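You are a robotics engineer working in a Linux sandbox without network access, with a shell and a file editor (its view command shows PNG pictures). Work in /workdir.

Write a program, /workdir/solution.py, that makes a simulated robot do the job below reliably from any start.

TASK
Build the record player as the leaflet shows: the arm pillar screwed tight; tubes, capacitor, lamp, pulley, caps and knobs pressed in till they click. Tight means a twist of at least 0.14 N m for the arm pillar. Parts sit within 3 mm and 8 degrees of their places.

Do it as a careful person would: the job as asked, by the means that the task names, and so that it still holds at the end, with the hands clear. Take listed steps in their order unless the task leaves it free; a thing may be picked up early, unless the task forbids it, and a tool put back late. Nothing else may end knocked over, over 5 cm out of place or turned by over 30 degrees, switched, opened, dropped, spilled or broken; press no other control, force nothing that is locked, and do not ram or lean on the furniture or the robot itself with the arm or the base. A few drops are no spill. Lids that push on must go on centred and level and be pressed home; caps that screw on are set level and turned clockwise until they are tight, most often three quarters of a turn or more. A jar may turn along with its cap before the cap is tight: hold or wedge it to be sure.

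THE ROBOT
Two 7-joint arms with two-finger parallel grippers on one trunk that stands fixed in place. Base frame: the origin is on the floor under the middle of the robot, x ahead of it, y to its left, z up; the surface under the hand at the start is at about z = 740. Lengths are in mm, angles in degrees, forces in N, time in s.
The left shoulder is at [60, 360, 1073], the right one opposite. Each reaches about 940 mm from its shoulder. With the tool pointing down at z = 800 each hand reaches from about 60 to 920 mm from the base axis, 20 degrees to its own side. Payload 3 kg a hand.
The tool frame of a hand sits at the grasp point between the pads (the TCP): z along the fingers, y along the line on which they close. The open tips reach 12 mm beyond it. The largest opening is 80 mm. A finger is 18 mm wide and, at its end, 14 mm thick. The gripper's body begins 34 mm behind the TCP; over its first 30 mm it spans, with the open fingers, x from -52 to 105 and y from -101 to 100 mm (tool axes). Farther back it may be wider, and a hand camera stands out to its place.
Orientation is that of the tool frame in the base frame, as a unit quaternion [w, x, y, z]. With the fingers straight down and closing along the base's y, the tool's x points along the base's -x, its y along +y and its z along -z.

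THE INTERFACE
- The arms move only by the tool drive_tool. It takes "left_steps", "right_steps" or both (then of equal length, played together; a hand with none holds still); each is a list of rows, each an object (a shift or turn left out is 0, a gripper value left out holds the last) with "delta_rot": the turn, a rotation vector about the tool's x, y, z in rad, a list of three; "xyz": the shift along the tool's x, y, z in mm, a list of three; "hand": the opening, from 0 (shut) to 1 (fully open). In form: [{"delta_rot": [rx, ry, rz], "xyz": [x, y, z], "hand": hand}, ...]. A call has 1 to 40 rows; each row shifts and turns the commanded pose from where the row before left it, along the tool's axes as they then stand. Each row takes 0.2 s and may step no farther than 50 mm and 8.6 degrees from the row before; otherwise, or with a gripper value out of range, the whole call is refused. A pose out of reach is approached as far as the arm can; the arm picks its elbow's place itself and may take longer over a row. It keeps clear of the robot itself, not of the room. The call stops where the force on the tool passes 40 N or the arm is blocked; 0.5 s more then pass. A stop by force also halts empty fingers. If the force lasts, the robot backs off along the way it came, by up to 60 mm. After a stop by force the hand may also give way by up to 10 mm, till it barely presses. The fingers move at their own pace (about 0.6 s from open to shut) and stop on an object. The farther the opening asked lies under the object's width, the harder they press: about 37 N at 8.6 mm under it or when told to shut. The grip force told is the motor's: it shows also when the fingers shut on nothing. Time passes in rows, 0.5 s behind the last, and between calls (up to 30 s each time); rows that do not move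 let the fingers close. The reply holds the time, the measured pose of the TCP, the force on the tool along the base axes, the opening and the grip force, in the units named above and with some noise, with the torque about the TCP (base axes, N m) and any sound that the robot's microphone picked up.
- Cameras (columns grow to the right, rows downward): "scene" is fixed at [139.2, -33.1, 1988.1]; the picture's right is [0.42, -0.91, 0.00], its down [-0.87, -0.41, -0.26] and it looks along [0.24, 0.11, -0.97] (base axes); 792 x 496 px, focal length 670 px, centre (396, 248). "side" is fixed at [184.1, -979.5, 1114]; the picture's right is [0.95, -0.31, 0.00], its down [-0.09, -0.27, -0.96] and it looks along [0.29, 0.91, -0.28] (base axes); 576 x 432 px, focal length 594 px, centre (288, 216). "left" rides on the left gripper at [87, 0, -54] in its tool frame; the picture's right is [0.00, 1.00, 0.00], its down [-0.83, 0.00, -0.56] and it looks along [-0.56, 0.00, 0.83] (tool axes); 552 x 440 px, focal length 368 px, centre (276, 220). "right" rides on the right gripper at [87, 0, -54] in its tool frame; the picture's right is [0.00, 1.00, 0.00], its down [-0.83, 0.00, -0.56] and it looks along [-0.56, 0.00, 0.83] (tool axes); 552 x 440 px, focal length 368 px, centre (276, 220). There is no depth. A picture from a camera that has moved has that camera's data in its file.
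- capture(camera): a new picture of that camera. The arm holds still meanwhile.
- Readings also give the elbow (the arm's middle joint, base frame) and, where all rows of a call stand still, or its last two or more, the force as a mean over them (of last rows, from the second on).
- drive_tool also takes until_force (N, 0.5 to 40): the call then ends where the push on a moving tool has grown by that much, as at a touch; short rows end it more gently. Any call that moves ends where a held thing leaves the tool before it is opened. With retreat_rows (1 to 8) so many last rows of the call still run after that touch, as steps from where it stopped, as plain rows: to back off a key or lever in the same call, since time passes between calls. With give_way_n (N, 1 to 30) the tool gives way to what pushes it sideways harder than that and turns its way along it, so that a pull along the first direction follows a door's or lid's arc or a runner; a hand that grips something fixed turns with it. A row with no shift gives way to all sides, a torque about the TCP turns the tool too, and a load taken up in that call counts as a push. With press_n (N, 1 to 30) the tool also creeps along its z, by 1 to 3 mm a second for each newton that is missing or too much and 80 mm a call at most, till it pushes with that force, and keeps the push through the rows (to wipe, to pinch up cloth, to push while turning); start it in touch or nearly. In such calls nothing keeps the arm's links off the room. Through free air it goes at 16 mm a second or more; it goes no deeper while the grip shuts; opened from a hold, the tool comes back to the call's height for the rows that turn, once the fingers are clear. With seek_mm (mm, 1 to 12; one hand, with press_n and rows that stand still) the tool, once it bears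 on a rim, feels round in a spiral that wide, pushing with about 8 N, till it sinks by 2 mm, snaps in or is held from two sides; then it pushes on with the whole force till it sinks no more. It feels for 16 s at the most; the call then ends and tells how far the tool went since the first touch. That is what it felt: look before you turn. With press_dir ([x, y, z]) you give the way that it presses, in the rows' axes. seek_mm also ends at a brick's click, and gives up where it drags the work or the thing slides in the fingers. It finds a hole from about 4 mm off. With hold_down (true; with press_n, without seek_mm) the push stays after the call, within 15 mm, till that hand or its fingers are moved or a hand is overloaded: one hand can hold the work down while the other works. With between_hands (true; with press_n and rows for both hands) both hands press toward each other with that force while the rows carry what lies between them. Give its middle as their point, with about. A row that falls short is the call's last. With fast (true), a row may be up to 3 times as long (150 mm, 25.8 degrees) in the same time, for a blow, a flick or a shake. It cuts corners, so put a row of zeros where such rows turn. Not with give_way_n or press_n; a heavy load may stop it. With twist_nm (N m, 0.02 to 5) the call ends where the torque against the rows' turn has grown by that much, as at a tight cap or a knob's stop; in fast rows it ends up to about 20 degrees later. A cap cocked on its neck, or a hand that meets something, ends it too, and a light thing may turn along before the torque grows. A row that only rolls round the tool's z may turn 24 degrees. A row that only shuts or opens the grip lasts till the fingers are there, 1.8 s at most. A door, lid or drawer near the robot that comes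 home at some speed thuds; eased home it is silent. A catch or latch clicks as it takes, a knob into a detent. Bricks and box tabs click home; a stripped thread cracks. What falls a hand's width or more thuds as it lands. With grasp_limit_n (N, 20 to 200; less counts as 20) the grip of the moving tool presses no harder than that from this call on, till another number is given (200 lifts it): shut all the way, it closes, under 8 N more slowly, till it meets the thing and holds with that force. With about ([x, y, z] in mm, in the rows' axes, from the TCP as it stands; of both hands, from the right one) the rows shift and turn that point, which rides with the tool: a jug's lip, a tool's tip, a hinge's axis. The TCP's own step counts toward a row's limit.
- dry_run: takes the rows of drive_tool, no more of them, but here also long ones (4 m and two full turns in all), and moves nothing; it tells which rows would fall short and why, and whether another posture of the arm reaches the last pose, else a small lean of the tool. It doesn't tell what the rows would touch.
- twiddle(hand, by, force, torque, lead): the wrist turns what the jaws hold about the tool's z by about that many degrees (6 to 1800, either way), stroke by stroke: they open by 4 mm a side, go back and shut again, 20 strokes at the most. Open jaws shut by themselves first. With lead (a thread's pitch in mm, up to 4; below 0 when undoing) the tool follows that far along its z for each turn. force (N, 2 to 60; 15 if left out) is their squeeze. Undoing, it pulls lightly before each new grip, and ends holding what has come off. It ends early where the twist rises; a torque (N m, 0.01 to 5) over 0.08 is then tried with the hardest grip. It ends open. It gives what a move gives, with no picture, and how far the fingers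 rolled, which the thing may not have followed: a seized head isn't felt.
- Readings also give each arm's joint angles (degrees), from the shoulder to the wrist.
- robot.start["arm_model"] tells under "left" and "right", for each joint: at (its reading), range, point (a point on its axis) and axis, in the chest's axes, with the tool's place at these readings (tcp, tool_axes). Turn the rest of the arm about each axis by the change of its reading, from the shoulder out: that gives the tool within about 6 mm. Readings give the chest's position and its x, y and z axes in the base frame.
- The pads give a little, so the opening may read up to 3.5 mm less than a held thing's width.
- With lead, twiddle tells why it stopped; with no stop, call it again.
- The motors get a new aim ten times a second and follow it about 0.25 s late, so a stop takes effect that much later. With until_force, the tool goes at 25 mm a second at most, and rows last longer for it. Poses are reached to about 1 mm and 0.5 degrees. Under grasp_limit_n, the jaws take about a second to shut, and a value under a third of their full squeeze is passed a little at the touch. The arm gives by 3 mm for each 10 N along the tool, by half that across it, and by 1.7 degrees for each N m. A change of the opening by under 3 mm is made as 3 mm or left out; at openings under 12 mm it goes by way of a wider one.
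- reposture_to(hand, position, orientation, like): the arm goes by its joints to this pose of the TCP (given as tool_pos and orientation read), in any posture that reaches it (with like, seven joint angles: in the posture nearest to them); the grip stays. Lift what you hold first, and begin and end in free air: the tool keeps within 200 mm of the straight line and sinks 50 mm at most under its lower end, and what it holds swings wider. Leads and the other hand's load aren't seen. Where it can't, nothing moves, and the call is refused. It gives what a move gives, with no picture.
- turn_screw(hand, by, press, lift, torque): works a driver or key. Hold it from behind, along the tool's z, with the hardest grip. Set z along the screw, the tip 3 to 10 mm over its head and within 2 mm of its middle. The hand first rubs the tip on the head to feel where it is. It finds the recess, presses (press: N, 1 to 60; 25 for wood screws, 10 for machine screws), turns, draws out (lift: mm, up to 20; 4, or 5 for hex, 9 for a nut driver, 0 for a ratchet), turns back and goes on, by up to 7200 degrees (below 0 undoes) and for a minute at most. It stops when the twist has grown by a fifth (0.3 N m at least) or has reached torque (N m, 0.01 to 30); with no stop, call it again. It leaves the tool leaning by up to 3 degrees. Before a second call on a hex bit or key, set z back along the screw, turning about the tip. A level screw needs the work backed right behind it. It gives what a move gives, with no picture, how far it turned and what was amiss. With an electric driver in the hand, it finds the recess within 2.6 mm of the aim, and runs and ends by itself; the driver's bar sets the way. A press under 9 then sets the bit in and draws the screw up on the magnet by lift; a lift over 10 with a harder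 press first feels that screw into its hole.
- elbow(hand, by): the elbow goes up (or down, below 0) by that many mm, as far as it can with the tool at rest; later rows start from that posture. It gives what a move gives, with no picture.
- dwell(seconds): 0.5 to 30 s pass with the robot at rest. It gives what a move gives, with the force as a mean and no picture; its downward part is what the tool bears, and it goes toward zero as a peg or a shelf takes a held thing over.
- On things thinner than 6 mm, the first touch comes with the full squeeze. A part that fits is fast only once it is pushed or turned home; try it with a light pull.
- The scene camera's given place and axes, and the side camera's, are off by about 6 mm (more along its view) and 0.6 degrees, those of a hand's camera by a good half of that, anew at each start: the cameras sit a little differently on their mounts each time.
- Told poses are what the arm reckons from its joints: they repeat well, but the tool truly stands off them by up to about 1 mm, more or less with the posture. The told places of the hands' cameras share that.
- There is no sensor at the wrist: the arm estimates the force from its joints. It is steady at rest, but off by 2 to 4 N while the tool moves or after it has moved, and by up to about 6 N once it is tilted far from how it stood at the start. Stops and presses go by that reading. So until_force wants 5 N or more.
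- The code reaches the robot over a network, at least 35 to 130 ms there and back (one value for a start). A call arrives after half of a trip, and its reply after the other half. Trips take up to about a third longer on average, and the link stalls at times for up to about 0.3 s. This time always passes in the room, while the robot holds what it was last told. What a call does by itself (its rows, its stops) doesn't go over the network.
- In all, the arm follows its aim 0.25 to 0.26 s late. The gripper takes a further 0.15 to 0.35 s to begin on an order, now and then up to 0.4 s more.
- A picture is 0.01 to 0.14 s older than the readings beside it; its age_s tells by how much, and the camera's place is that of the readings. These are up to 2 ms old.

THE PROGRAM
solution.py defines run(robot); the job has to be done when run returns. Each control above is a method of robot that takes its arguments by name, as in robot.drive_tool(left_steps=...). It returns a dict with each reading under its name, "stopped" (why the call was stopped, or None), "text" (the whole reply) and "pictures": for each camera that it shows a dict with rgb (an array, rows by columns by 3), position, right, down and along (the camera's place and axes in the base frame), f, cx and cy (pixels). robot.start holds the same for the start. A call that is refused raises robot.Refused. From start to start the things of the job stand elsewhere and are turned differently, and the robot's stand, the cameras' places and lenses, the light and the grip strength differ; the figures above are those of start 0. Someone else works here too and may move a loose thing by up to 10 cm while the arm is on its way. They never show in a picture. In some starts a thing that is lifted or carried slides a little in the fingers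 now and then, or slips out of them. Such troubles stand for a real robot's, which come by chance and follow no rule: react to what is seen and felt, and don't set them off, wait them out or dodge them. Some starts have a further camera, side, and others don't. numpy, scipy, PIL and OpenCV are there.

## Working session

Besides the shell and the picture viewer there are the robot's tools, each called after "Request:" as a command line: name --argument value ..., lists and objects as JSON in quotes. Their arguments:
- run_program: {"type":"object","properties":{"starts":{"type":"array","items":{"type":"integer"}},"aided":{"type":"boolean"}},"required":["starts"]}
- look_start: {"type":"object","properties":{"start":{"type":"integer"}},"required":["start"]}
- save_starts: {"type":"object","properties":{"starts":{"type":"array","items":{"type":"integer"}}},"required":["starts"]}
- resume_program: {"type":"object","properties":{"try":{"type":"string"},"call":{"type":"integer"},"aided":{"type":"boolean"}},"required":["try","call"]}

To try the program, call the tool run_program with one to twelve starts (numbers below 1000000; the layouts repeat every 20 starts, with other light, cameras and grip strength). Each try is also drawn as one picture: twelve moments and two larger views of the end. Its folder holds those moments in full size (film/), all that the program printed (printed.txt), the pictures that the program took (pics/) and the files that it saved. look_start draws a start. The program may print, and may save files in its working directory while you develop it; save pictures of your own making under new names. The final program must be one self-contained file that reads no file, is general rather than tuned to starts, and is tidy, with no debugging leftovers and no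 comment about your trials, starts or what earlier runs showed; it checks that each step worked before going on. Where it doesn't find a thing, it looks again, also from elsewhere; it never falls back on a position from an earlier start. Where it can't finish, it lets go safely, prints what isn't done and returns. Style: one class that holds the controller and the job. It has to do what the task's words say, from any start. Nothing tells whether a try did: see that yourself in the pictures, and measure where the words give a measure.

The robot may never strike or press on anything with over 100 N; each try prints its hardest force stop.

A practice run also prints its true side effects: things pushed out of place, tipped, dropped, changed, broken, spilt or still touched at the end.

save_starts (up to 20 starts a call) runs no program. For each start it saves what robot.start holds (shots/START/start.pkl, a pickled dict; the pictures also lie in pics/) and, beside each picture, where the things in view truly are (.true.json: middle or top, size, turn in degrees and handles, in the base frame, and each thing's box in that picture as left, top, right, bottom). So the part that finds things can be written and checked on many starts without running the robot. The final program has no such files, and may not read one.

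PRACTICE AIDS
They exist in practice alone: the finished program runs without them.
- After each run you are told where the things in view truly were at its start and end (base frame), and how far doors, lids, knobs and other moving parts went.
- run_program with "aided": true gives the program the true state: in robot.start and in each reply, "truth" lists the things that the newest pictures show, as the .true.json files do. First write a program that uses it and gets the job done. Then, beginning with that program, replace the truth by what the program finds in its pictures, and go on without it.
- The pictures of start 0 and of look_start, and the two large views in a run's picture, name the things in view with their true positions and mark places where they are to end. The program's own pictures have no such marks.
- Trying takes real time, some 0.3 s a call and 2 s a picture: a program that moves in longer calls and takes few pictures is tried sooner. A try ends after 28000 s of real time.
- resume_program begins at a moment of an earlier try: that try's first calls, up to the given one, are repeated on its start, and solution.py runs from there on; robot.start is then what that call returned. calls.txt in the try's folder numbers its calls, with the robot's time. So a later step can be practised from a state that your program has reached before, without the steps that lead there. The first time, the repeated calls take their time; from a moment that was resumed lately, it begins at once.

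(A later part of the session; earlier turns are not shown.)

View /workdir/view/m0.png

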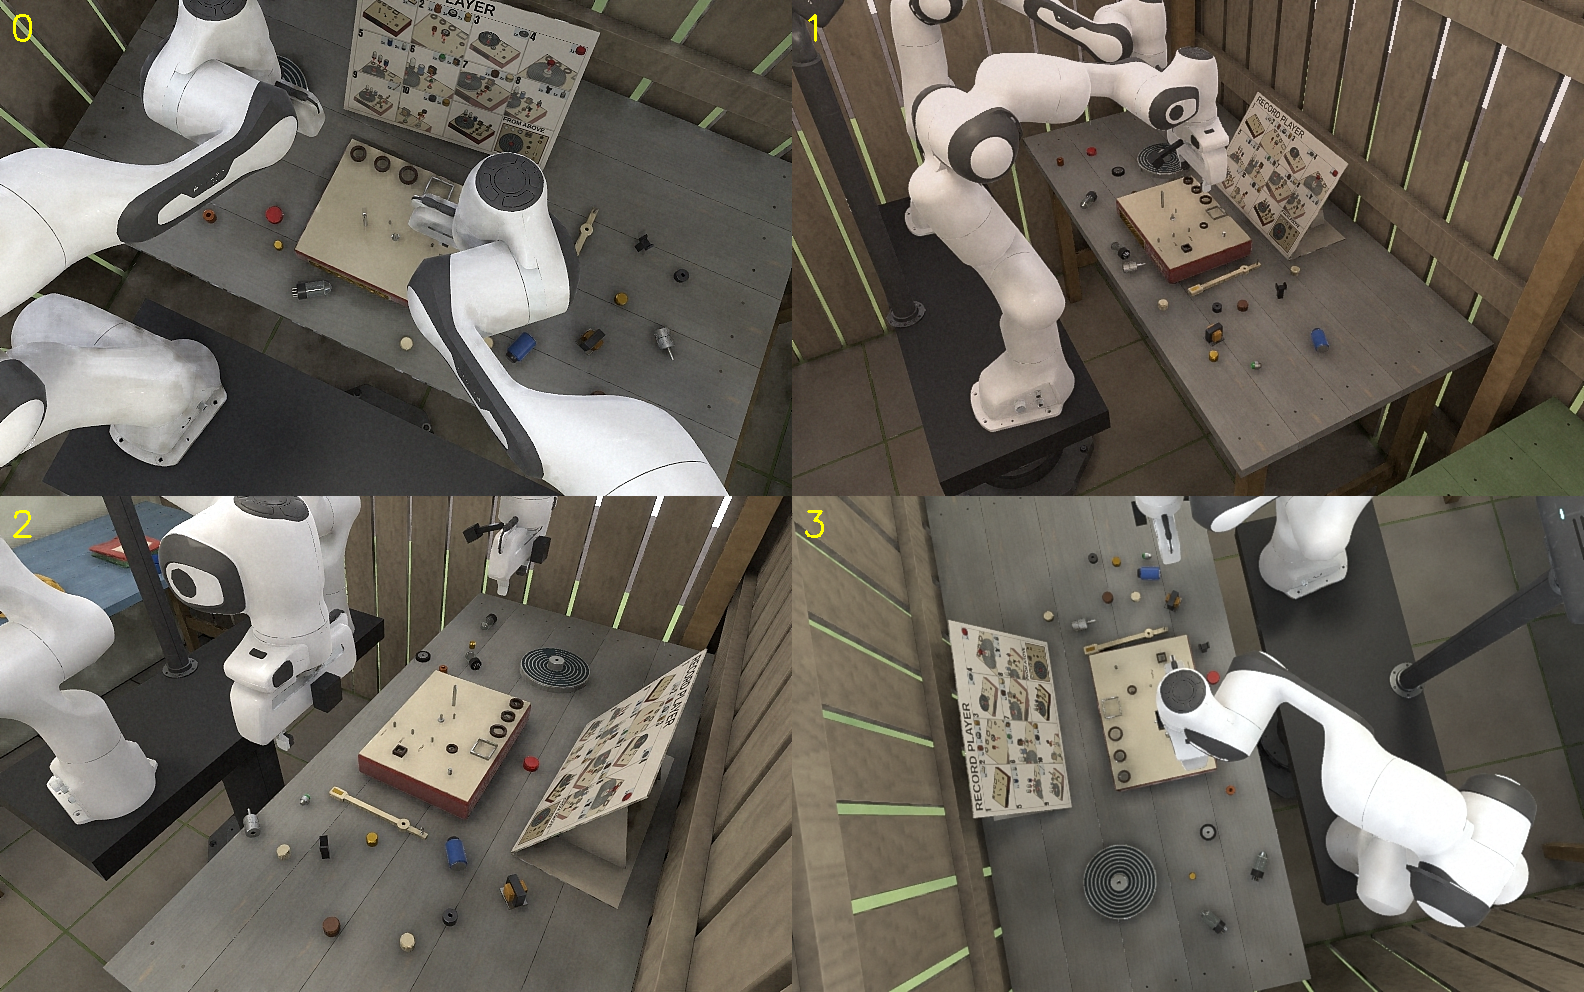

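View /workdir/view/m1.png

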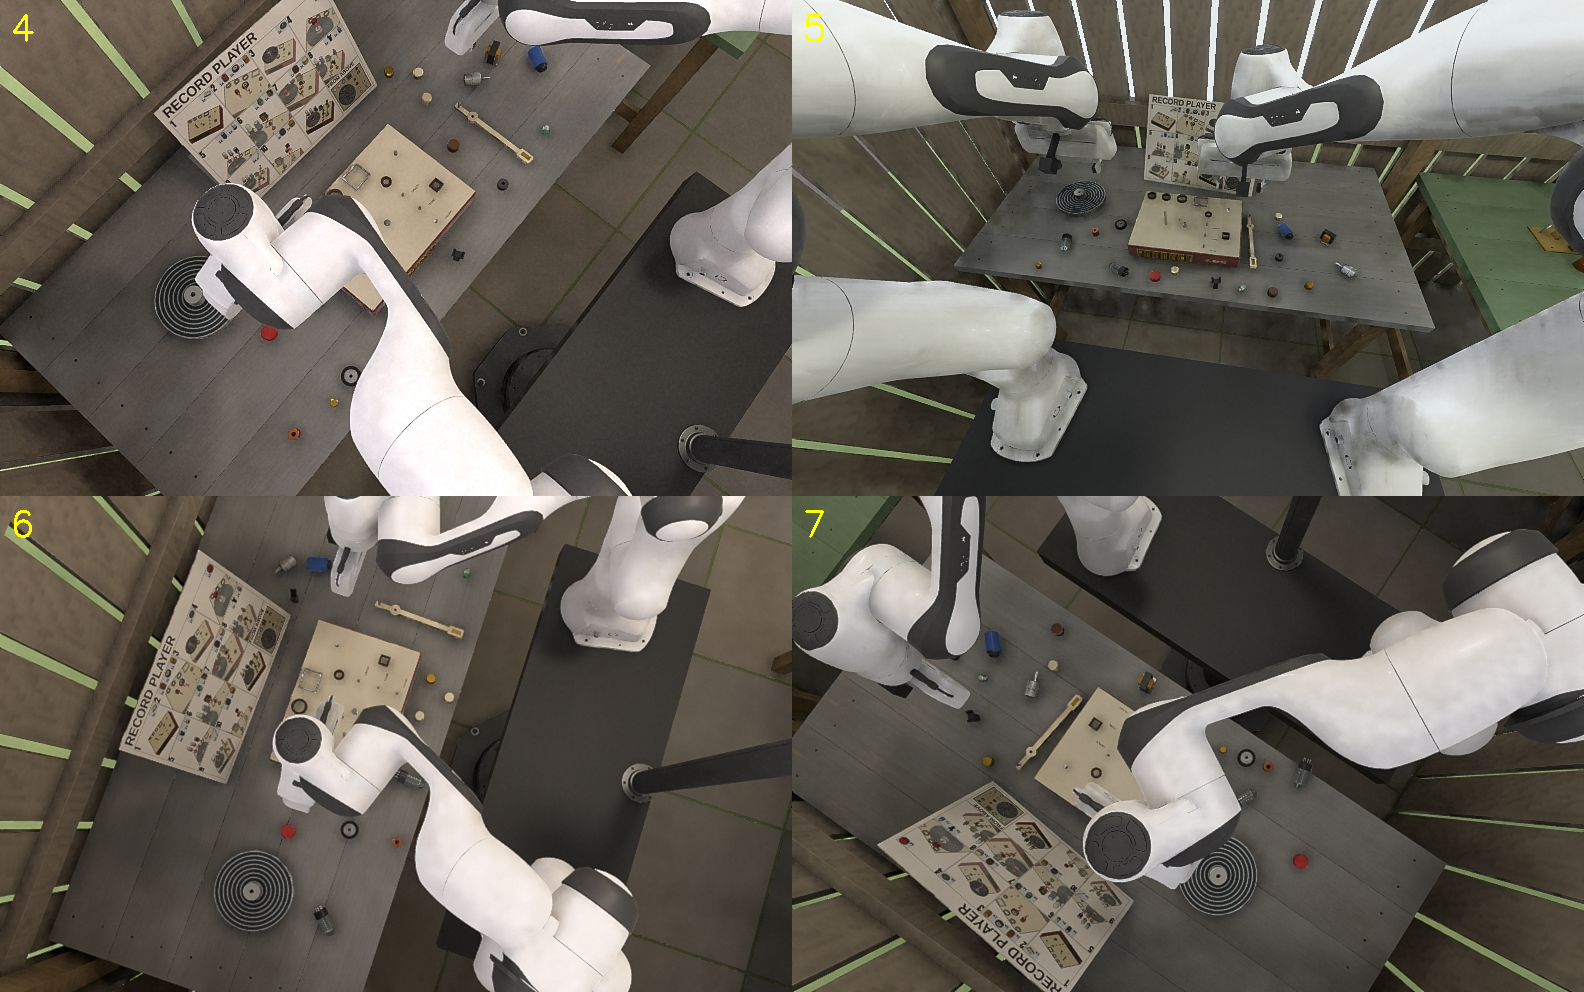

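View /workdir/view/m2.png

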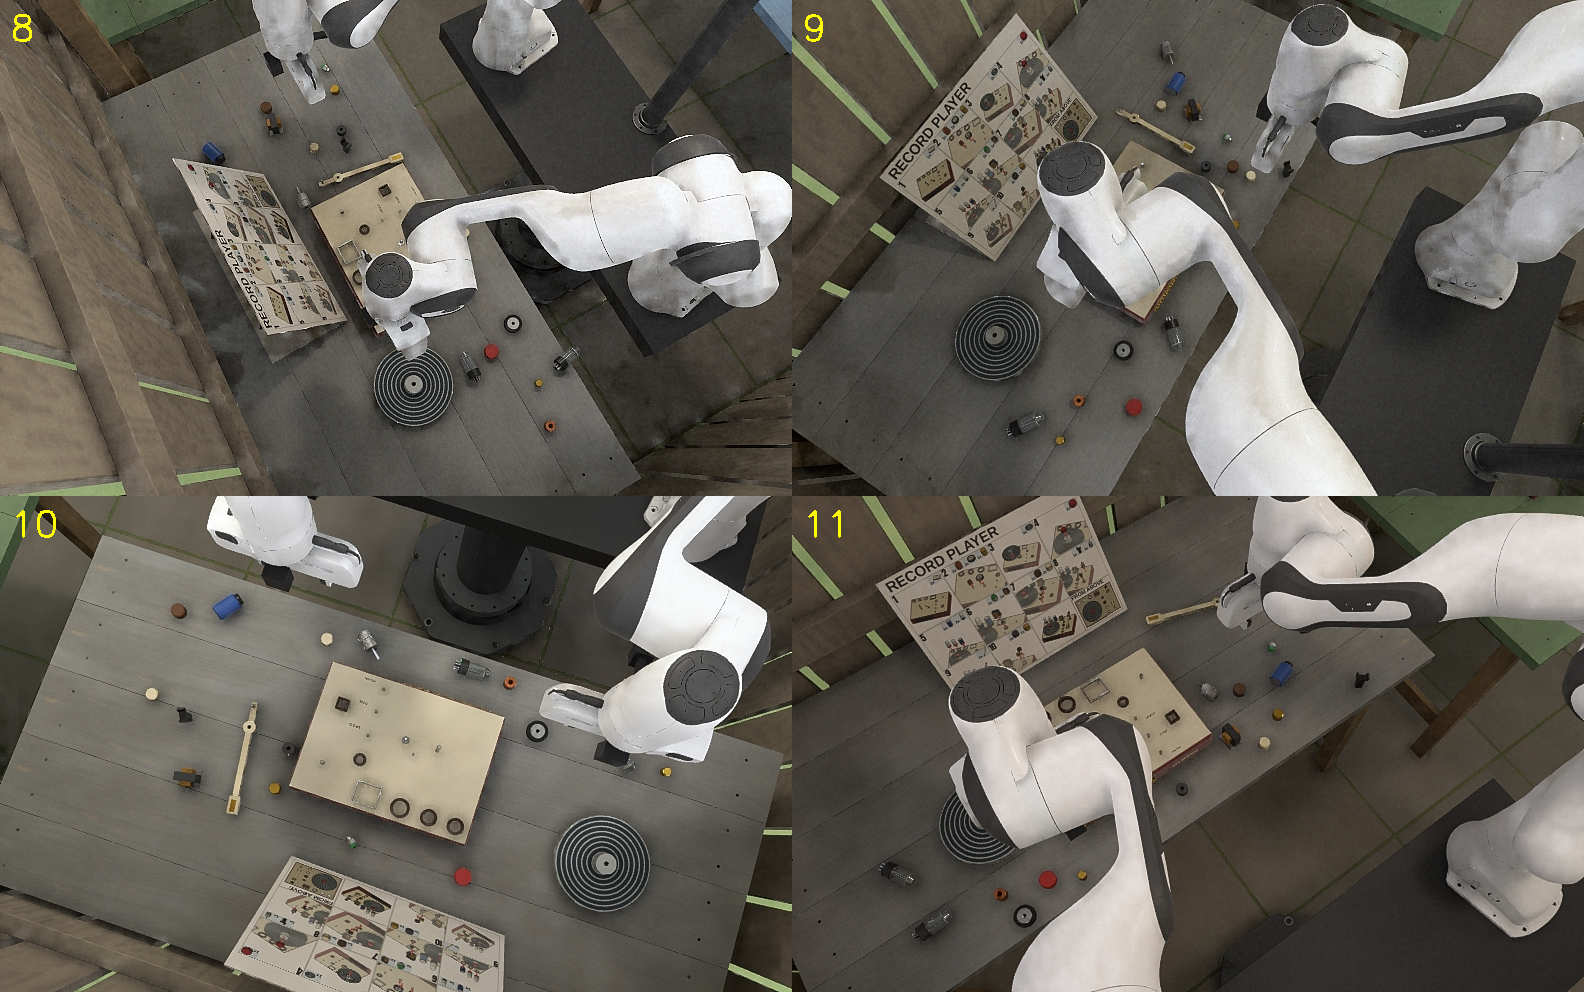

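```bash
cd /workdir; cat > dev/geo.py <<'EOF'
import numpy as np, pickle, json
def ray(c,u,v):
    d=np.array(c['along'])+np.array(c['right'])*(u-c['cx'])/c['f']+np.array(c['down'])*(v-c['cy'])/c['f']
    return np.array(c['position'],float),d/np.linalg.norm(d)
def onz(c,u,v,z):
    p,d=ray(c,u,v); return p+d*(z-p[2])/d[2]
def proj(c,P):
    q=np.asarray(P,float)-np.array(c['position'])
    z=q@np.array(c['along'])
    return np.stack([c['cx']+c['f']*(q@np.array(c['right']))/z,c['cy']+c['f']*(q@np.array(c['down']))/z],-1)
def tri(obs):
    A=np.zeros((3,3));b=np.zeros(3)
    for c,u,v in obs:
        p,d=ray(c,u,v);M=np.eye(3)-np.outer(d,d);A+=M;b+=M@p
    return np.linalg.solve(A,b)
EOF
python3 - <<'EOF'
import sys; sys.path.insert(0,'dev')
from geo import *
s=pickle.load(open('shots/0/start.pkl','rb'))['pictures']
np.set_printoptions(precision=1,suppress=True)
print(tri([(s['scene'],600,32),(s['side'],499,104)]))
print(tri([(s['scene'],344,108),(s['left'],270,232)]))
print(tri([(s['right'],238,294),(s['side'],418,254)]))
print(tri([(s['scene'],351,139),(s['left'],210,208)]))
print(tri([(s['right'],251,257),(s['side'],352,229)]))
for n,(u,v) in dict(a=(351,139),b=(296,253)).items(): print(onz(s['scene'],u,v,780))
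for n,(u,v) in dict(a=(251,257),b=(240,14)).items(): print(onz(s['right'],u,v,780))
import json
for i in range(20):
    t=json.load(open(f'/workdir/shots/{i}/pics/000_scene.true.json'))['things']
    P=np.array([x['centre'] for x in t])
    print(i,len(t),P.min(0),P.max(0),[ (x['name'],x['tilt']) for x in t if x['tilt']>0], [(x['centre'],x['yaw']) for x in t if x['name']=='tone arm'])
names=set()
for i in range(20):
  for c in ['scene','left','right','side']:
    for x in json.load(open(f'/workdir/shots/{i}/pics/000_{c}.true.json'))['things']: names.add((x['name'],tuple(x['size']),x['tilt']))
print(sorted(names))
EOF
```

```text
[ 869.   -72.1 1002.1]
[661.7 327.1 752. ]
[714.7 -92.4 741.5]
[581.6 267.9 820.4]
[597.3 -65.6 794.3]
[598. 279. 780.]
[347.6 270.5 780. ]
[608.8 -66.8 780. ]
[351.7 -65.8 780. ]
0 16 [ 306. -425.  745.] [645. 572. 762.] [('amplifier tube', 94), ('amplifier tube', 94), ('capacitor', 90), ('pilot lamp', 90), ('arm pillar', 90)] [([575.0, -212.0, 753.0], -92.0)]
1 16 [ 391. -554.  745.] [763. 452. 762.] [('amplifier tube', 94), ('amplifier tube', 94), ('capacitor', 90), ('pilot lamp', 90), ('arm pillar', 90)] [([591.0, -262.0, 753.0], -88.0)]
2 16 [ 351. -329.  745.] [834. 614. 762.] [('amplifier tube', 94), ('amplifier tube', 94), ('capacitor', 90), ('pilot lamp', 90), ('arm pillar', 90)] [([543.0, -138.0, 753.0], -89.0)]
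3 16 [ 301. -480.  745.] [682. 468. 762.] [('amplifier tube', 94), ('amplifier tube', 94), ('capacitor', 90), ('pilot lamp', 90), ('arm pillar', 90)] [([502.0, -251.0, 753.0], 94.0)]
4 16 [ 449. -482.  745.] [847. 499. 762.] [('amplifier tube', 94), ('amplifier tube', 94), ('capacitor', 90), ('pilot lamp', 90), ('arm pillar', 90)] [([568.0, -272.0, 753.0], -90.0)]
5 16 [ 373. -387.  745.] [690. 533. 762.] [('amplifier tube', 94), ('amplifier tube', 94), ('capacitor', 90), ('pilot lamp', 90), ('arm pillar', 90)] [([572.0, -107.0, 753.0], -86.0)]
6 16 [ 321. -436.  745.] [778. 515. 762.] [('amplifier tube', 94), ('amplifier tube', 94), ('capacitor', 90), ('pilot lamp', 90), ('arm pillar', 90)] [([435.0, -206.0, 753.0], -92.0)]
7 16 [ 256. -503.  745.] [632. 422. 762.] [('amplifier tube', 94), ('amplifier tube', 94), ('capacitor', 90), ('pilot lamp', 90), ('arm pillar', 90)] [([500.0, -213.0, 753.0], -97.0)]
8 16 [ 346. -513.  745.] [839. 514. 762.] [('amplifier tube', 95), ('amplifier tube', 94), ('capacitor', 90), ('pilot lamp', 90), ('arm pillar', 90)] [([542.0, -218.0, 753.0], -98.0)]
9 16 [ 460. -492.  745.] [864. 408. 762.] [('amplifier tube', 94), ('amplifier tube', 94), ('capacitor', 90), ('pilot lamp', 90), ('arm pillar', 90)] [([782.0, -293.0, 753.0], -91.0)]
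10 16 [ 475. -532.  745.] [859. 441. 762.] [('amplifier tube', 94), ('amplifier tube', 94), ('capacitor', 90), ('pilot lamp', 90), ('arm pillar', 90)] [([773.0, -326.0, 753.0], 98.0)]
11 16 [ 472. -410.  745.] [844. 574. 762.] [('amplifier tube', 94), ('amplifier tube', 94), ('capacitor', 90), ('pilot lamp', 90), ('arm pillar', 90)] [([844.0, -228.0, 753.0], 162.0)]
12 16 [ 371. -537.  745.] [762. 370. 762.] [('amplifier tube', 94), ('amplifier tube', 94), ('capacitor', 90), ('pilot lamp', 90), ('arm pillar', 90)] [([469.0, -316.0, 753.0], 93.0)]
13 16 [ 448. -480.  745.] [801. 465. 762.] [('amplifier tube', 94), ('amplifier tube', 94), ('capacitor', 90), ('pilot lamp', 90), ('arm pillar', 90)] [([576.0, -221.0, 753.0], -87.0)]
14 16 [ 466. -610.  745.] [838. 372. 762.] [('amplifier tube', 94), ('amplifier tube', 94), ('capacitor', 90), ('pilot lamp', 90), ('arm pillar', 90)] [([838.0, -440.0, 753.0], 6.0)]
15 16 [ 366. -502.  745.] [701. 436. 762.] [('amplifier tube', 94), ('amplifier tube', 94), ('capacitor', 90), ('pilot lamp', 90), ('arm pillar', 90)] [([548.0, -213.0, 753.0], -95.0)]
16 16 [ 371. -638.  745.] [809. 332. 762.] [('amplifier tube', 94), ('amplifier tube', 94), ('capacitor', 90), ('pilot lamp', 90), ('arm pillar', 90)] [([494.0, -373.0, 753.0], 106.0)]
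17 16 [ 386. -394.  745.] [764. 520. 762.] [('amplifier tube', 94), ('amplifier tube', 94), ('capacitor', 90), ('pilot lamp', 90), ('arm pillar', 90)] [([585.0, -190.0, 753.0], -89.0)]
18 16 [ 335. -608.  745.] [724. 342. 762.] [('amplifier tube', 94), ('capacitor', 90), ('pilot lamp', 90), ('arm pillar', 90)] [([496.0, -337.0, 753.0], -99.0)]
19 16 [ 370. -395.  745.] [767. 414. 762.] [('amplifier tube', 94), ('amplifier tube', 94), ('capacitor', 90), ('pilot lamp', 90), ('arm pillar', 90)] [([520.0, -172.0, 753.0], -65.0)]
[('amplifier tube', (31.0, 31.0, 73.0), 94), ('amplifier tube', (31.0, 31.0, 73.0), 95), ('arm pillar', (27.0, 27.0, 60.0), 90), ('arm rest', (26.0, 14.0, 44.0), 0), ('capacitor', (32.0, 32.0, 57.0), 90), ('control knob', (23.0, 23.0, 18.0), 0), ('counterweight', (24.0, 24.0, 15.0), 0), ('idler wheel', (41.0, 41.0, 11.0), 0), ('motor pulley', (16.0, 16.0, 18.0), 0), ('output transformer', (40.0, 34.0, 40.0), 0), ('pilot lamp', (18.0, 18.0, 24.0), 90), ('pivot cap', (22.0, 22.0, 17.0), 0), ('platter', (175.0, 175.0, 40.0), 0), ('platter bearing', (22.0, 22.0, 21.0), 0), ('spindle cap', (32.0, 32.0, 16.0), 0), ('tone arm', (24.0, 218.0, 26.0), 0)]
```

```bash
cd /workdir; cat > dev/base.py <<'EOF'
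import numpy as np, pickle, json, math
from scipy.spatial.transform import Rotation as Rot
np.set_printoptions(precision=2,suppress=True,linewidth=160)
CAM=np.array([87.,0,-54]); CAMR=np.array([[0,1,0],[-0.8274,0,-0.5616],[-0.5616,0,0.8274]]).T
def Rz(d): return Rot.from_euler('z',d,degrees=True).as_matrix()
def Ry(d): return Rot.from_euler('y',d,degrees=True).as_matrix()
def Rx(d): return Rot.from_euler('x',d,degrees=True).as_matrix()
DOWN=np.diag([-1.,1,-1])
def unit(v): v=np.asarray(v,float); return v/np.linalg.norm(v)
class B:
    def __init__(s,robot):
        s.r=robot; s.last=robot.start; s.n=0; s.shots=[]
    def pose(s,h):
        q=s.last[h+'_orientation']
        return np.array(s.last[h+'_tool_pos'],float),Rot.from_quat([q[1],q[2],q[3],q[0]]).as_matrix()
    def rows(s,p0,R0,p1,R1,step=45,turn=8,hand=None):
        rv=Rot.from_matrix(R0.T@R1).as_rotvec()
        n=max(1,math.ceil(np.linalg.norm(p1-p0)/step),math.ceil(np.degrees(np.linalg.norm(rv))/turn))
        out=[];R=R0
        for i in range(n):
            row=dict(xyz=(R.T@(p1-p0)/n).tolist(),delta_rot=(rv/n).tolist())
            if hand is not None: row['hand']=hand
            out.append(row); R=R@Rot.from_rotvec(rv/n).as_matrix()
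        return out
    def drive(s,h,rows,**k):
        s.last=s.r.drive_tool(**{h+'_steps':rows},**k); return s.last
    def move(s,h,p,R=None,step=45,turn=8,hand=None,**k):
        p0,R0=s.pose(h); R=R0 if R is None else R; p=np.array(p,float)
        rows=s.rows(p0,R0,p,R,step,turn,hand)
        for i in range(0,len(rows),40):
            r=s.drive(h,rows[i:i+40],**k)
            if r['stopped']: print('STOPPED',r['stopped']); break
        p1,R1=s.pose(h)
        print(h,'move',p,'err',p1-p,np.degrees(Rot.from_matrix(R.T@R1).as_rotvec()),'F',r[h+'_contact_force'],'q',r[h+'_joint angles'],'t',r['time'])
        return r
    def campose(s,target,dist,R):
        along=R@CAMR[:,2]
        return np.array(target)-along*dist-R@CAM
    def shot(s,cam,tag):
        r=s.r.capture(camera=cam); s.last=r
        pic=r['pictures'][cam]
        d=dict(pic); d['tag']=tag; d['cam']=cam; d['truth']=r.get('truth')
        for h in('left','right'):
            d[h]=s.pose(h); d[h+'_w']=r[h+'_grip_width']
        s.shots.append(d)
        pickle.dump(d,open(f'shot_{len(s.shots):03d}_{tag}.pkl','wb'))
        return d
EOF
cat > dev/e1.py <<'EOF'
def run(robot):
    b=B(robot)
    print(list(robot.start.keys()))
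    print(robot.start.get('truth'))
    r=b.move('left',[400,520,1100]); print(r['text']); print(r.keys(), r['pictures'].keys())
    BL=np.array([662,327,745.]);BR=np.array([715,-92,742.]);TR=np.array([869,-72,1002.])
    u=BR-BL; v=TR-BR
    R=Rz(7)@Ry(-22)@DOWN
    t=BL+u*.5+v*.5
    b.move('right',b.campose(t,380,R),R); b.shot('right','leaf')
    for j,fv in enumerate([.76,.48,.2]):
        for fu in ([.125,.375,.625,.875] if j%2==0 else [.875,.625,.375,.125]):
            R=Rz(7)@Ry(-22 if j<2 else -10)@DOWN
            t=BL+u*fu+v*(fv+0.03)
            b.move('right',b.campose(t,150 if j<2 else 165,R),R); b.shot('right',f'leaf{j}_{int(fu*4)}')
    b.move('right',[480,0,1050],DOWN)
    R=Ry(34)@DOWN
    b.move('right',b.campose([475,100,790],330,R),R); b.shot('right','deck')
    for x in (420,540):
        for y in (-10,100,210):
            b.move('right',b.campose([x,y,790],190,R),R); b.shot('right',f'deck{x}_{y}')
    for x,y in ((540,210),(540,100),(540,-10),(420,-10),(420,100),(420,210)):
        R=Ry(-5)@DOWN
        b.move('right',b.campose([x,y,790],210,R),R); b.shot('right',f'obl{x}_{y}')
EOF
cat dev/base.py dev/e1.py > solution.py
```

```text
(no output)
```

Request:
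run_program --starts '[0]' --aided true

```text
start 0: the program crashed; ended at 4 s after 3 calls; force stops 0; side effects: none; picture: runs/002_start0/film.png
truly, at the start (base frame, mm): idler wheel middle [317.0, 572.0, 745.0], turned -54.0 degrees; platter bearing middle [353.0, 457.0, 750.0], turned -75.0 degrees; platter middle [630.0, 482.0, 760.0], turned 54.0 degrees; output transformer middle [434.0, -296.0, 760.0], turned 157.0 degrees; arm rest middle [645.0, -321.0, 762.0], turned -128.0 degrees; tone arm middle [575.0, -212.0, 753.0], turned -92.0 degrees; counterweight middle [624.0, -410.0, 747.0], turned 156.0 degrees; motor pulley middle [357.0, 310.0, 749.0], turned 47.0 degrees; spindle cap middle [409.0, 346.0, 748.0], turned 93.0 degrees; amplifier tube middle [408.0, 563.0, 755.0], turned 145.0 degrees; amplifier tube middle [306.0, 213.0, 755.0], turned -56.0 degrees; capacitor middle [367.0, -182.0, 756.0], turned 159.0 degrees; pilot lamp middle [428.0, -117.0, 749.0], turned 23.0 degrees; arm pillar middle [486.0, -425.0, 753.0], turned -137.0 degrees; pivot cap middle [533.0, -321.0, 748.0], turned 133.0 degrees; control knob middle [351.0, -123.0, 749.0], turned -47.0 degrees
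truly, at the end (base frame, mm): idler wheel middle [317.0, 572.0, 745.0], turned -54.0 degrees; platter bearing middle [353.0, 457.0, 750.0], turned -75.0 degrees; platter middle [630.0, 482.0, 760.0], turned 54.0 degrees; output transformer middle [434.0, -296.0, 760.0], turned 157.0 degrees; arm rest middle [645.0, -321.0, 762.0], turned -128.0 degrees; tone arm middle [575.0, -212.0, 753.0], turned -92.0 degrees; counterweight middle [624.0, -410.0, 747.0], turned 156.0 degrees; motor pulley middle [357.0, 310.0, 749.0], turned 47.0 degrees; spindle cap middle [409.0, 346.0, 748.0], turned 93.0 degrees; amplifier tube middle [408.0, 563.0, 755.0], turned 145.0 degrees; amplifier tube middle [306.0, 213.0, 755.0], turned -56.0 degrees; capacitor middle [367.0, -182.0, 756.0], turned 159.0 degrees; pilot lamp middle [428.0, -117.0, 749.0], turned 23.0 degrees; arm pillar middle [486.0, -425.0, 753.0], turned -137.0 degrees; pivot cap middle [533.0, -321.0, 748.0], turned 133.0 degrees; control knob middle [351.0, -123.0, 749.0], turned -47.0 degrees
': 'pivot cap', 'centre': [533.0, -321.0, 748.0], 'size': [22.0, 22.0, 17.0], 'yaw': 133.0, 'tilt': 0, 'foot_top_z': [740.0, 757.0]}, {'name': 'control knob', 'centre': [351.0, -123.0, 749.0], 'size': [23.0, 23.0, 18.0], 'yaw': -47.0, 'tilt': 0, 'foot_top_z': [740.0, 758.0]}]
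left move [ 400.  520. 1100.] err [-0.7  1.   0.6] [ 0.23 -0.11  0.  ] F [1.0, 0.0, 1.2] q [-8.7, -33.2, -14.9, 145.3, -8.5, 67.2, -17.9] t 1.6
time: 1.6
left_tool_pos: [399.3, 521.0, 1100.6]
left_orientation: [0.001, -0.001, 1.0, -0.003]
left_contact_force: [1.0, 0.0, 1.2]
left_wrist_torque: [-0.03, 0.02, -0.02]
left_grip_width: 80.1
left_grasp_force: 0.2
left_joint angles: [-8.7, -33.2, -14.9, 145.3, -8.5, 67.2, -17.9]
left_elbow: [-47.9, 365.0, 1381.1]
right_tool_pos: [409.0, -37.4, 1068.2]
right_orientation: [0.0, 0.0, 1.0, 0.0]
right_contact_force: [0.3, -0.4, -0.3]
right_wrist_torque: [0.15, 0.18, -0.03]
right_grip_width: 80.1
right_grasp_force: 0.1
right_joint angles: [36.9, -12.2, 5.7, 132.6, 1.4, 59.5, 41.7]
right_elbow: [65.9, -344.9, 1399.3]
left joints allow a turn about the tool's z of: [240.0, -200.0]
chest position: [-0.0, -0.2, 1073.0]
chest axes: [[1.0, 0.0, -0.0001], [0.0, 1.0, 0.0001], [0.0001, -0.0001, 1.0]]
dict_keys(['stopped', 'text', 'time', 'left_tool_pos', 'left_orientation', 'left_contact_force', 'left_wrist_torque', 'left_grip_width', 'left_grasp_force', 'left_joint angles', 'left_elbow', 'right_tool_pos', 'right_orientation', 'right_contact_force', 'right_wrist_torque', 'right_grip_width', 'right_grasp_force', 'right_joint angles', 'right_elbow', "left joints allow a turn about the tool's z of", 'chest position', 'chest axes', 'truth', 'pictures']) dict_keys([])
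right move [ 552.35  101.33 1067.6 ] err [ 0.35  0.97 -0.3 ] [ 0.1  -0.05  0.09] F [1.6, 0.3, -1.3] q [38.4, 14.4, 7.7, 105.6, -22.2, 44.8, 52.5] t 3.2
Traceback (most recent call last):
  File "solution.py", line 57, in run
    b.move('right',b.campose(t,380,R),R); b.shot('right','leaf')
                                          ~~~~~~^^^^^^^^^^^^^^^^
  File "solution.py", line 44, in shot
    d[h]=s.pose(h); d[h+'_w']=r[h+'_grip_width']
         ~~~~~~^^^
  File "solution.py", line 14, in pose
    q=s.last[h+'_orientation']
      ~~~~~~^^^^^^^^^^^^^^^^^^
KeyError: 'left_orientation'
```

```bash
cd /workdir; sed -i "s/r=s.r.capture(camera=cam); s.last=r/r=s.r.capture(camera=cam)\n        if not s.shots: print(r.keys(), r['text'])/; s/d\[h+'_w'\]=r\[h/d[h+'_w']=s.last[h/" dev/base.py; sed -i "s/print(robot.start.get('truth'))//; s/; print(r\['text'\]); print(r.keys(), r\['pictures'\].keys())//" dev/e1.py; cat dev/base.py dev/e1.py > solution.py; ls runs/002_start0; cat runs/002_start0/calls.txt
```

```text
calls.txt
film
film.png
pics
printed.txt
solution.py
1 1.6 s drive_tool
2 3.2 s drive_tool
3 3.5 s capture
```

Request:
run_program --starts '[0]' --aided true

```text
start 0: the program ran to its end; ended at 46 s after 54 calls; force stops 0; side effects: none; picture: runs/003_start0/film.png
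truly, at the start (base frame, mm): idler wheel middle [317.0, 572.0, 745.0], turned -54.0 degrees; platter bearing middle [353.0, 457.0, 750.0], turned -75.0 degrees; platter middle [630.0, 482.0, 760.0], turned 54.0 degrees; output transformer middle [434.0, -296.0, 760.0], turned 157.0 degrees; arm rest middle [645.0, -321.0, 762.0], turned -128.0 degrees; tone arm middle [575.0, -212.0, 753.0], turned -92.0 degrees; counterweight middle [624.0, -410.0, 747.0], turned 156.0 degrees; motor pulley middle [357.0, 310.0, 749.0], turned 47.0 degrees; spindle cap middle [409.0, 346.0, 748.0], turned 93.0 degrees; amplifier tube middle [408.0, 563.0, 755.0], turned 145.0 degrees; amplifier tube middle [306.0, 213.0, 755.0], turned -56.0 degrees; capacitor middle [367.0, -182.0, 756.0], turned 159.0 degrees; pilot lamp middle [428.0, -117.0, 749.0], turned 23.0 degrees; arm pillar middle [486.0, -425.0, 753.0], turned -137.0 degrees; pivot cap middle [533.0, -321.0, 748.0], turned 133.0 degrees; control knob middle [351.0, -123.0, 749.0], turned -47.0 degrees
truly, at the end (base frame, mm): idler wheel middle [317.0, 572.0, 745.0], turned -54.0 degrees; platter bearing middle [353.0, 457.0, 750.0], turned -75.0 degrees; platter middle [630.0, 482.0, 760.0], turned 54.0 degrees; output transformer middle [434.0, -296.0, 760.0], turned 157.0 degrees; arm rest middle [645.0, -321.0, 762.0], turned -128.0 degrees; tone arm middle [575.0, -212.0, 753.0], turned -92.0 degrees; counterweight middle [624.0, -410.0, 747.0], turned 156.0 degrees; motor pulley middle [357.0, 310.0, 749.0], turned 47.0 degrees; spindle cap middle [409.0, 346.0, 748.0], turned 93.0 degrees; amplifier tube middle [408.0, 563.0, 755.0], turned 145.0 degrees; amplifier tube middle [306.0, 213.0, 755.0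], turned -56.0 degrees; capacitor middle [367.0, -182.0, 756.0], turned 159.0 degrees; pilot lamp middle [428.0, -117.0, 749.0], turned 23.0 degrees; arm pillar middle [486.0, -425.0, 753.0], turned -137.0 degrees; pivot cap middle [533.0, -321.0, 748.0], turned 133.0 degrees; control knob middle [351.0, -123.0, 749.0], turned -47.0 degrees
3.96] err [-0.54 -0.55  1.14] [ 0.16 -0.22 -0.04] F [0.6, 0.2, -0.2] q [40.0, 66.5, 2.3, 42.6, -8.8, 62.9, 37.2] t 19.6
right move [710.79  67.3  883.21] err [ 0.11  0.2  -0.01] [ 0.02  0.11 -0.14] F [0.8, -0.7, -1.5] q [32.3, 49.5, 2.5, 73.8, -8.4, 48.2, 31.8] t 21.1
right move [724.04 -37.45 882.46] err [ 0.46 -0.55 -0.96] [ 0.13  0.12 -0.15] F [0.0, 1.8, -0.4] q [24.3, 41.5, 2.4, 88.5, -7.4, 41.0, 24.1] t 23.1
right move [ 480.    0. 1050.] err [ 0.4  1.  -0.7] [-0.23 -0.11  0.23] F [0.6, 0.5, -0.2] q [32.1, 2.2, 8.6, 119.2, -0.4, 58.4, 41.2] t 25.2
right move [ 515.97  100.   1026.58] err [ 0.13 -1.2   0.62] [ 0.03 -0.03 -0.11] F [-2.1, -0.4, 0.1] q [30.8, 39.4, 11.6, 67.6, 14.6, 99.6, 40.5] t 27.5
right move [461.38 -10.   886.58] err [-0.78 -0.1   1.62] [-0.08 -0.03 -0.14] F [-2.0, -0.9, 0.4] q [25.9, 27.4, 9.8, 108.0, 15.2, 73.8, 27.6] t 29.2
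right move [461.38 100.   886.58] err [-0.48  0.4  -0.98] [0.26 0.08 0.32] F [-2.8, -0.9, 0.2] q [32.3, 39.1, 12.4, 89.7, 15.2, 78.0, 37.3] t 30.8
right move [461.38 210.   886.58] err [ 0.72 -0.4   0.82] [ 0.18  0.19 -0.19] F [-2.5, -0.5, -0.6] q [39.8, 56.5, 13.9, 59.5, 13.8, 88.0, 46.3] t 32.0
right move [581.38 -10.   886.58] err [-1.08 -1.3  -1.58] [-0.33 -0.03 -0.1 ] F [-3.4, 0.2, -1.0] q [22.6, 45.0, 8.4, 78.1, 10.7, 87.0, 26.7] t 33.9
right move [581.38 100.   886.58] err [ 0.32  0.9  -0.28] [-0.11 -0.17 -0.03] F [-2.4, -0.9, 0.3] q [30.6, 62.6, 10.6, 47.2, 10.9, 97.9, 36.7] t 35.3
right move [581.38 210.   886.58] err [ -0.88 -89.1    0.22] [ 0.15 -0.06  0.29] F [-3.3, -0.7, 0.1] q [33.0, 73.9, 12.9, 26.7, 8.7, 106.6, 40.4] t 36.3
right move [498.74 210.   906.6 ] err [ 0.26 -0.4   0.5 ] [-0.22 -0.04  0.24] F [-0.8, 1.0, 1.4] q [52.1, 38.6, 1.2, 87.6, -6.0, 50.9, 56.9] t 38.4
right move [498.74 100.   906.6 ] err [ 0.56 -0.7  -0.5 ] [-0.24 -0.04 -0.22] F [1.5, 0.6, 0.1] q [46.5, 24.9, 0.4, 111.0, -5.8, 40.7, 50.9] t 39.6
right move [498.74 -10.   906.6 ] err [0.16 2.1  0.3 ] [0.23 0.19 0.1 ] F [0.1, -1.1, -0.5] q [40.4, 14.6, -1.2, 127.1, -5.0, 34.9, 43.3] t 41.6
right move [378.74 -10.   906.6 ] err [ 0.66 -0.6  -0.1 ] [ 0.   -0.04  0.11] F [0.4, 0.6, 0.7] q [45.6, 2.4, 2.3, 144.6, -7.6, 29.9, 54.5] t 43.6
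right move [378.74 100.   906.6 ] err [-1.04  0.8  -0.7 ] [ 0.23 -0.04  0.1 ] F [-0.5, -0.2, 0.0] q [50.3, 14.7, 5.8, 126.9, -9.6, 36.3, 63.6] t 44.8
right move [378.74 210.   906.6 ] err [-0.94 -1.3   1.  ] [-0.01 -0.04 -0.34] F [1.2, -0.7, 0.1] q [55.1, 27.9, 7.1, 105.6, -11.0, 44.8, 68.6] t 46.1
```

```bash
cd /workdir; ls runs/003_start0 runs/003_start0/pics | head -90; head -20 runs/003_start0/printed.txt; cat > dev/show.py <<'EOF'
import sys,pickle,numpy as np,cv2
from PIL import Image
def grid(ims,cols):
    h=max(i.shape[0] for i in ims);w=max(i.shape[1] for i in ims)
    rows=(len(ims)+cols-1)//cols
    G=np.zeros((rows*h,cols*w,3),np.uint8)
    for k,i in enumerate(ims): G[k//cols*h:k//cols*h+i.shape[0],k%cols*w:k%cols*w+i.shape[1]]=i
    return G
if __name__=='__main__':
    out,cols,scale,rot=sys.argv[1],int(sys.argv[2]),float(sys.argv[3]),int(sys.argv[4])
    ims=[]
    for f in sys.argv[5:]:
        im=pickle.load(open(f,'rb'))['rgb'] if f.endswith('pkl') else np.array(Image.open(f).convert('RGB'))
        if rot: im=im[::-1,::-1]
        im=cv2.resize(np.ascontiguousarray(im),None,fx=scale,fy=scale,interpolation=cv2.INTER_CUBIC if scale>=1 else cv2.INTER_AREA)
        cv2.putText(im,f.split('/')[-1][:-4],(4,14),0,.45,(255,255,0),1)
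        ims.append(im)
    Image.fromarray(grid(ims,cols)).save(out)
EOF
R=runs/003_start0; python3 dev/show.py view/a.png 2 1.5 1 $R/shot_00[2-5]*; python3 dev/show.py view/b.png 2 1.5 1 $R/shot_00[9876]*;python3 dev/show.py view/c.png 2 1.5 1 $R/shot_01[0-3]*
```

```text
runs/003_start0:
calls.txt
film
film.png
pics
printed.txt
shot_001_leaf.pkl
shot_002_leaf0_0.pkl
shot_003_leaf0_1.pkl
shot_004_leaf0_2.pkl
shot_005_leaf0_3.pkl
shot_006_leaf1_3.pkl
shot_007_leaf1_2.pkl
shot_008_leaf1_1.pkl
shot_009_leaf1_0.pkl
shot_010_leaf2_0.pkl
shot_011_leaf2_1.pkl
shot_012_leaf2_2.pkl
shot_013_leaf2_3.pkl
shot_014_deck.pkl
shot_015_deck420_-10.pkl
shot_016_deck420_100.pkl
shot_017_deck420_210.pkl
shot_018_deck540_-10.pkl
shot_019_deck540_100.pkl
shot_020_deck540_210.pkl
shot_021_obl540_210.pkl
shot_022_obl540_100.pkl
shot_023_obl540_-10.pkl
shot_024_obl420_-10.pkl
shot_025_obl420_100.pkl
shot_026_obl420_210.pkl
solution.py

runs/003_start0/pics:
000_left.json
000_left.png
000_right.json
000_right.png
000_scene.json
000_scene.png
000_side.json
000_side.png
003_right.json
003_right.png
006_right.json
006_right.png
008_right.json
008_right.png
010_right.json
010_right.png
013_right.json
013_right.png
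015_right.json
015_right.png
017_right.json
017_right.png
020_right.json
020_right.png
022_right.json
022_right.png
024_right.json
024_right.png
026_right.json
026_right.png
029_right.json
029_right.png
031_right.json
031_right.png
035_right.json
035_right.png
037_right.json
037_right.png
039_right.json
039_right.png
041_right.json
041_right.png
044_right.json
044_right.png
046_right.json
046_right.png
048_right.json
048_right.png
050_right.json
050_right.png
053_right.json
053_right.png
055_right.json
055_right.png
057_right.json
['stopped', 'text', 'time', 'left_tool_pos', 'left_orientation', 'left_contact_force', 'left_wrist_torque', 'left_grip_width', 'left_grasp_force', 'left_joint angles', 'left_elbow', 'right_tool_pos', 'right_orientation', 'right_contact_force', 'right_wrist_torque', 'right_grip_width', 'right_grasp_force', 'right_joint angles', 'right_elbow', 'chest position', 'chest axes', 'truth', 'pictures', 'arm_model']
left move [ 400.  520. 1100.] err [-0.6  0.6  0.5] [ 0.23 -0.11  0.  ] F [1.1, 0.1, 1.2] q [-8.7, -33.1, -14.9, 145.3, -8.4, 67.2, -17.8] t 1.6
right move [ 552.35  101.33 1067.6 ] err [-0.15  0.97  0.2 ] [ 0.14  0.07 -0.27] F [0.7, -0.3, -1.0] q [38.4, 14.5, 7.7, 105.4, -22.2, 45.1, 52.0] t 3.2
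dict_keys(['stopped', 'text', 'taken', 'truth', 'pictures']) taken
right move [ 766.76  287.54 1016.06] err [-78.36 -69.64  18.64] [-0.05  0.04  0.58] F [1.0, 0.2, 0.1] q [44.2, 64.6, 3.9, 27.6, -17.8, 70.9, 42.2] t 5.4
right move [ 780.01  182.79 1015.31] err [-88.71  33.01  18.69] [-0.29 -0.09  0.51] F [0.6, 0.8, 0.7] q [44.0, 65.0, 3.7, 27.1, -17.6, 70.9, 41.9] t 6.3
right move [ 793.26   78.04 1014.56] err [ 0.04  0.86 -0.36] [ 0.26 -0.04 -0.29] F [1.5, -0.5, -0.9] q [32.0, 56.6, 1.3, 45.6, -12.5, 58.5, 30.1] t 8.7
right move [ 806.51  -26.71 1013.81] err [0.79 0.21 1.69] [-0.07  0.05 -0.11] F [2.5, 0.2, -0.6] q [23.7, 43.2, 2.0, 69.1, -10.9, 47.3, 23.8] t 10.7
right move [763.39 -32.31 941.01] err [ 0.21 -1.39 -2.41] [-0.07  0.05 -0.11] F [2.1, 0.0, 0.3] q [25.1, 39.2, 0.6, 87.5, -13.1, 33.1, 28.1] t 12.5
right move [750.14  72.44 941.76] err [0.36 0.16 1.64] [ 0.24 -0.16  0.18] F [3.0, -0.6, -0.7] q [33.6, 47.3, -0.4, 72.4, -14.5, 41.2, 35.9] t 13.7
right move [736.89 177.19 942.51] err [-0.69  0.61  1.59] [-0.16  0.05  0.02] F [2.1, 0.2, -0.4] q [40.7, 66.5, -0.4, 37.6, -13.6, 58.0, 39.1] t 15.8
right move [723.64 281.94 943.26] err [ 10.96 -97.44   0.54] [-0.16  0.05  0.02] F [1.9, -1.1, -0.4] q [41.4, 74.2, -0.7, 23.6, -12.7, 64.2, 38.0] t 16.9
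right move [684.29 276.8  884.71] err [ 48.51 -90.    56.69] [ -0.39 -11.74   0.14] F [2.0, -1.1, 0.0] q [41.6, 71.2, -1.2, 29.3, -12.0, 61.6, 38.6] t 18.6
right move [697.54 172.05 883.96] err [-0.54 -0.55  1.14] [ 0.16 -0.22 -0.04] F [0.6, 0.2, -0.2] q [40.0, 66.5, 2.3, 42.6, -8.8, 62.9, 37.2] t 19.6
right move [710.79  67.3  883.21] err [ 0.11  0.2  -0.01] [ 0.02  0.11 -0.14] F [0.8, -0.7, -1.5] q [32.3, 49.5, 2.5, 73.8, -8.4, 48.2, 31.8] t 21.1
right move [724.04 -37.45 882.46] err [ 0.46 -0.55 -0.96] [ 0.13  0.12 -0.15] F [0.0, 1.8, -0.4] q [24.3, 41.5, 2.4, 88.5, -7.4, 41.0, 24.1] t 23.1
right move [ 480.    0. 1050.] err [ 0.4  1.  -0.7] [-0.23 -0.11  0.23] F [0.6, 0.5, -0.2] q [32.1, 2.2, 8.6, 119.2, -0.4, 58.4, 41.2] t 25.2
right move [ 515.97  100.   1026.58] err [ 0.13 -1.2   0.62] [ 0.03 -0.03 -0.11] F [-2.1, -0.4, 0.1] q [30.8, 39.4, 11.6, 67.6, 14.6, 99.6, 40.5] t 27.5
right move [461.38 -10.   886.58] err [-0.78 -0.1   1.62] [-0.08 -0.03 -0.14] F [-2.0, -0.9, 0.4] q [25.9, 27.4, 9.8, 108.0, 15.2, 73.8, 27.6] t 29.2
right move [461.38 100.   886.58] err [-0.48  0.4  -0.98] [0.26 0.08 0.32] F [-2.8, -0.9, 0.2] q [32.3, 39.1, 12.4, 89.7, 15.2, 78.0, 37.3] t 30.8
```

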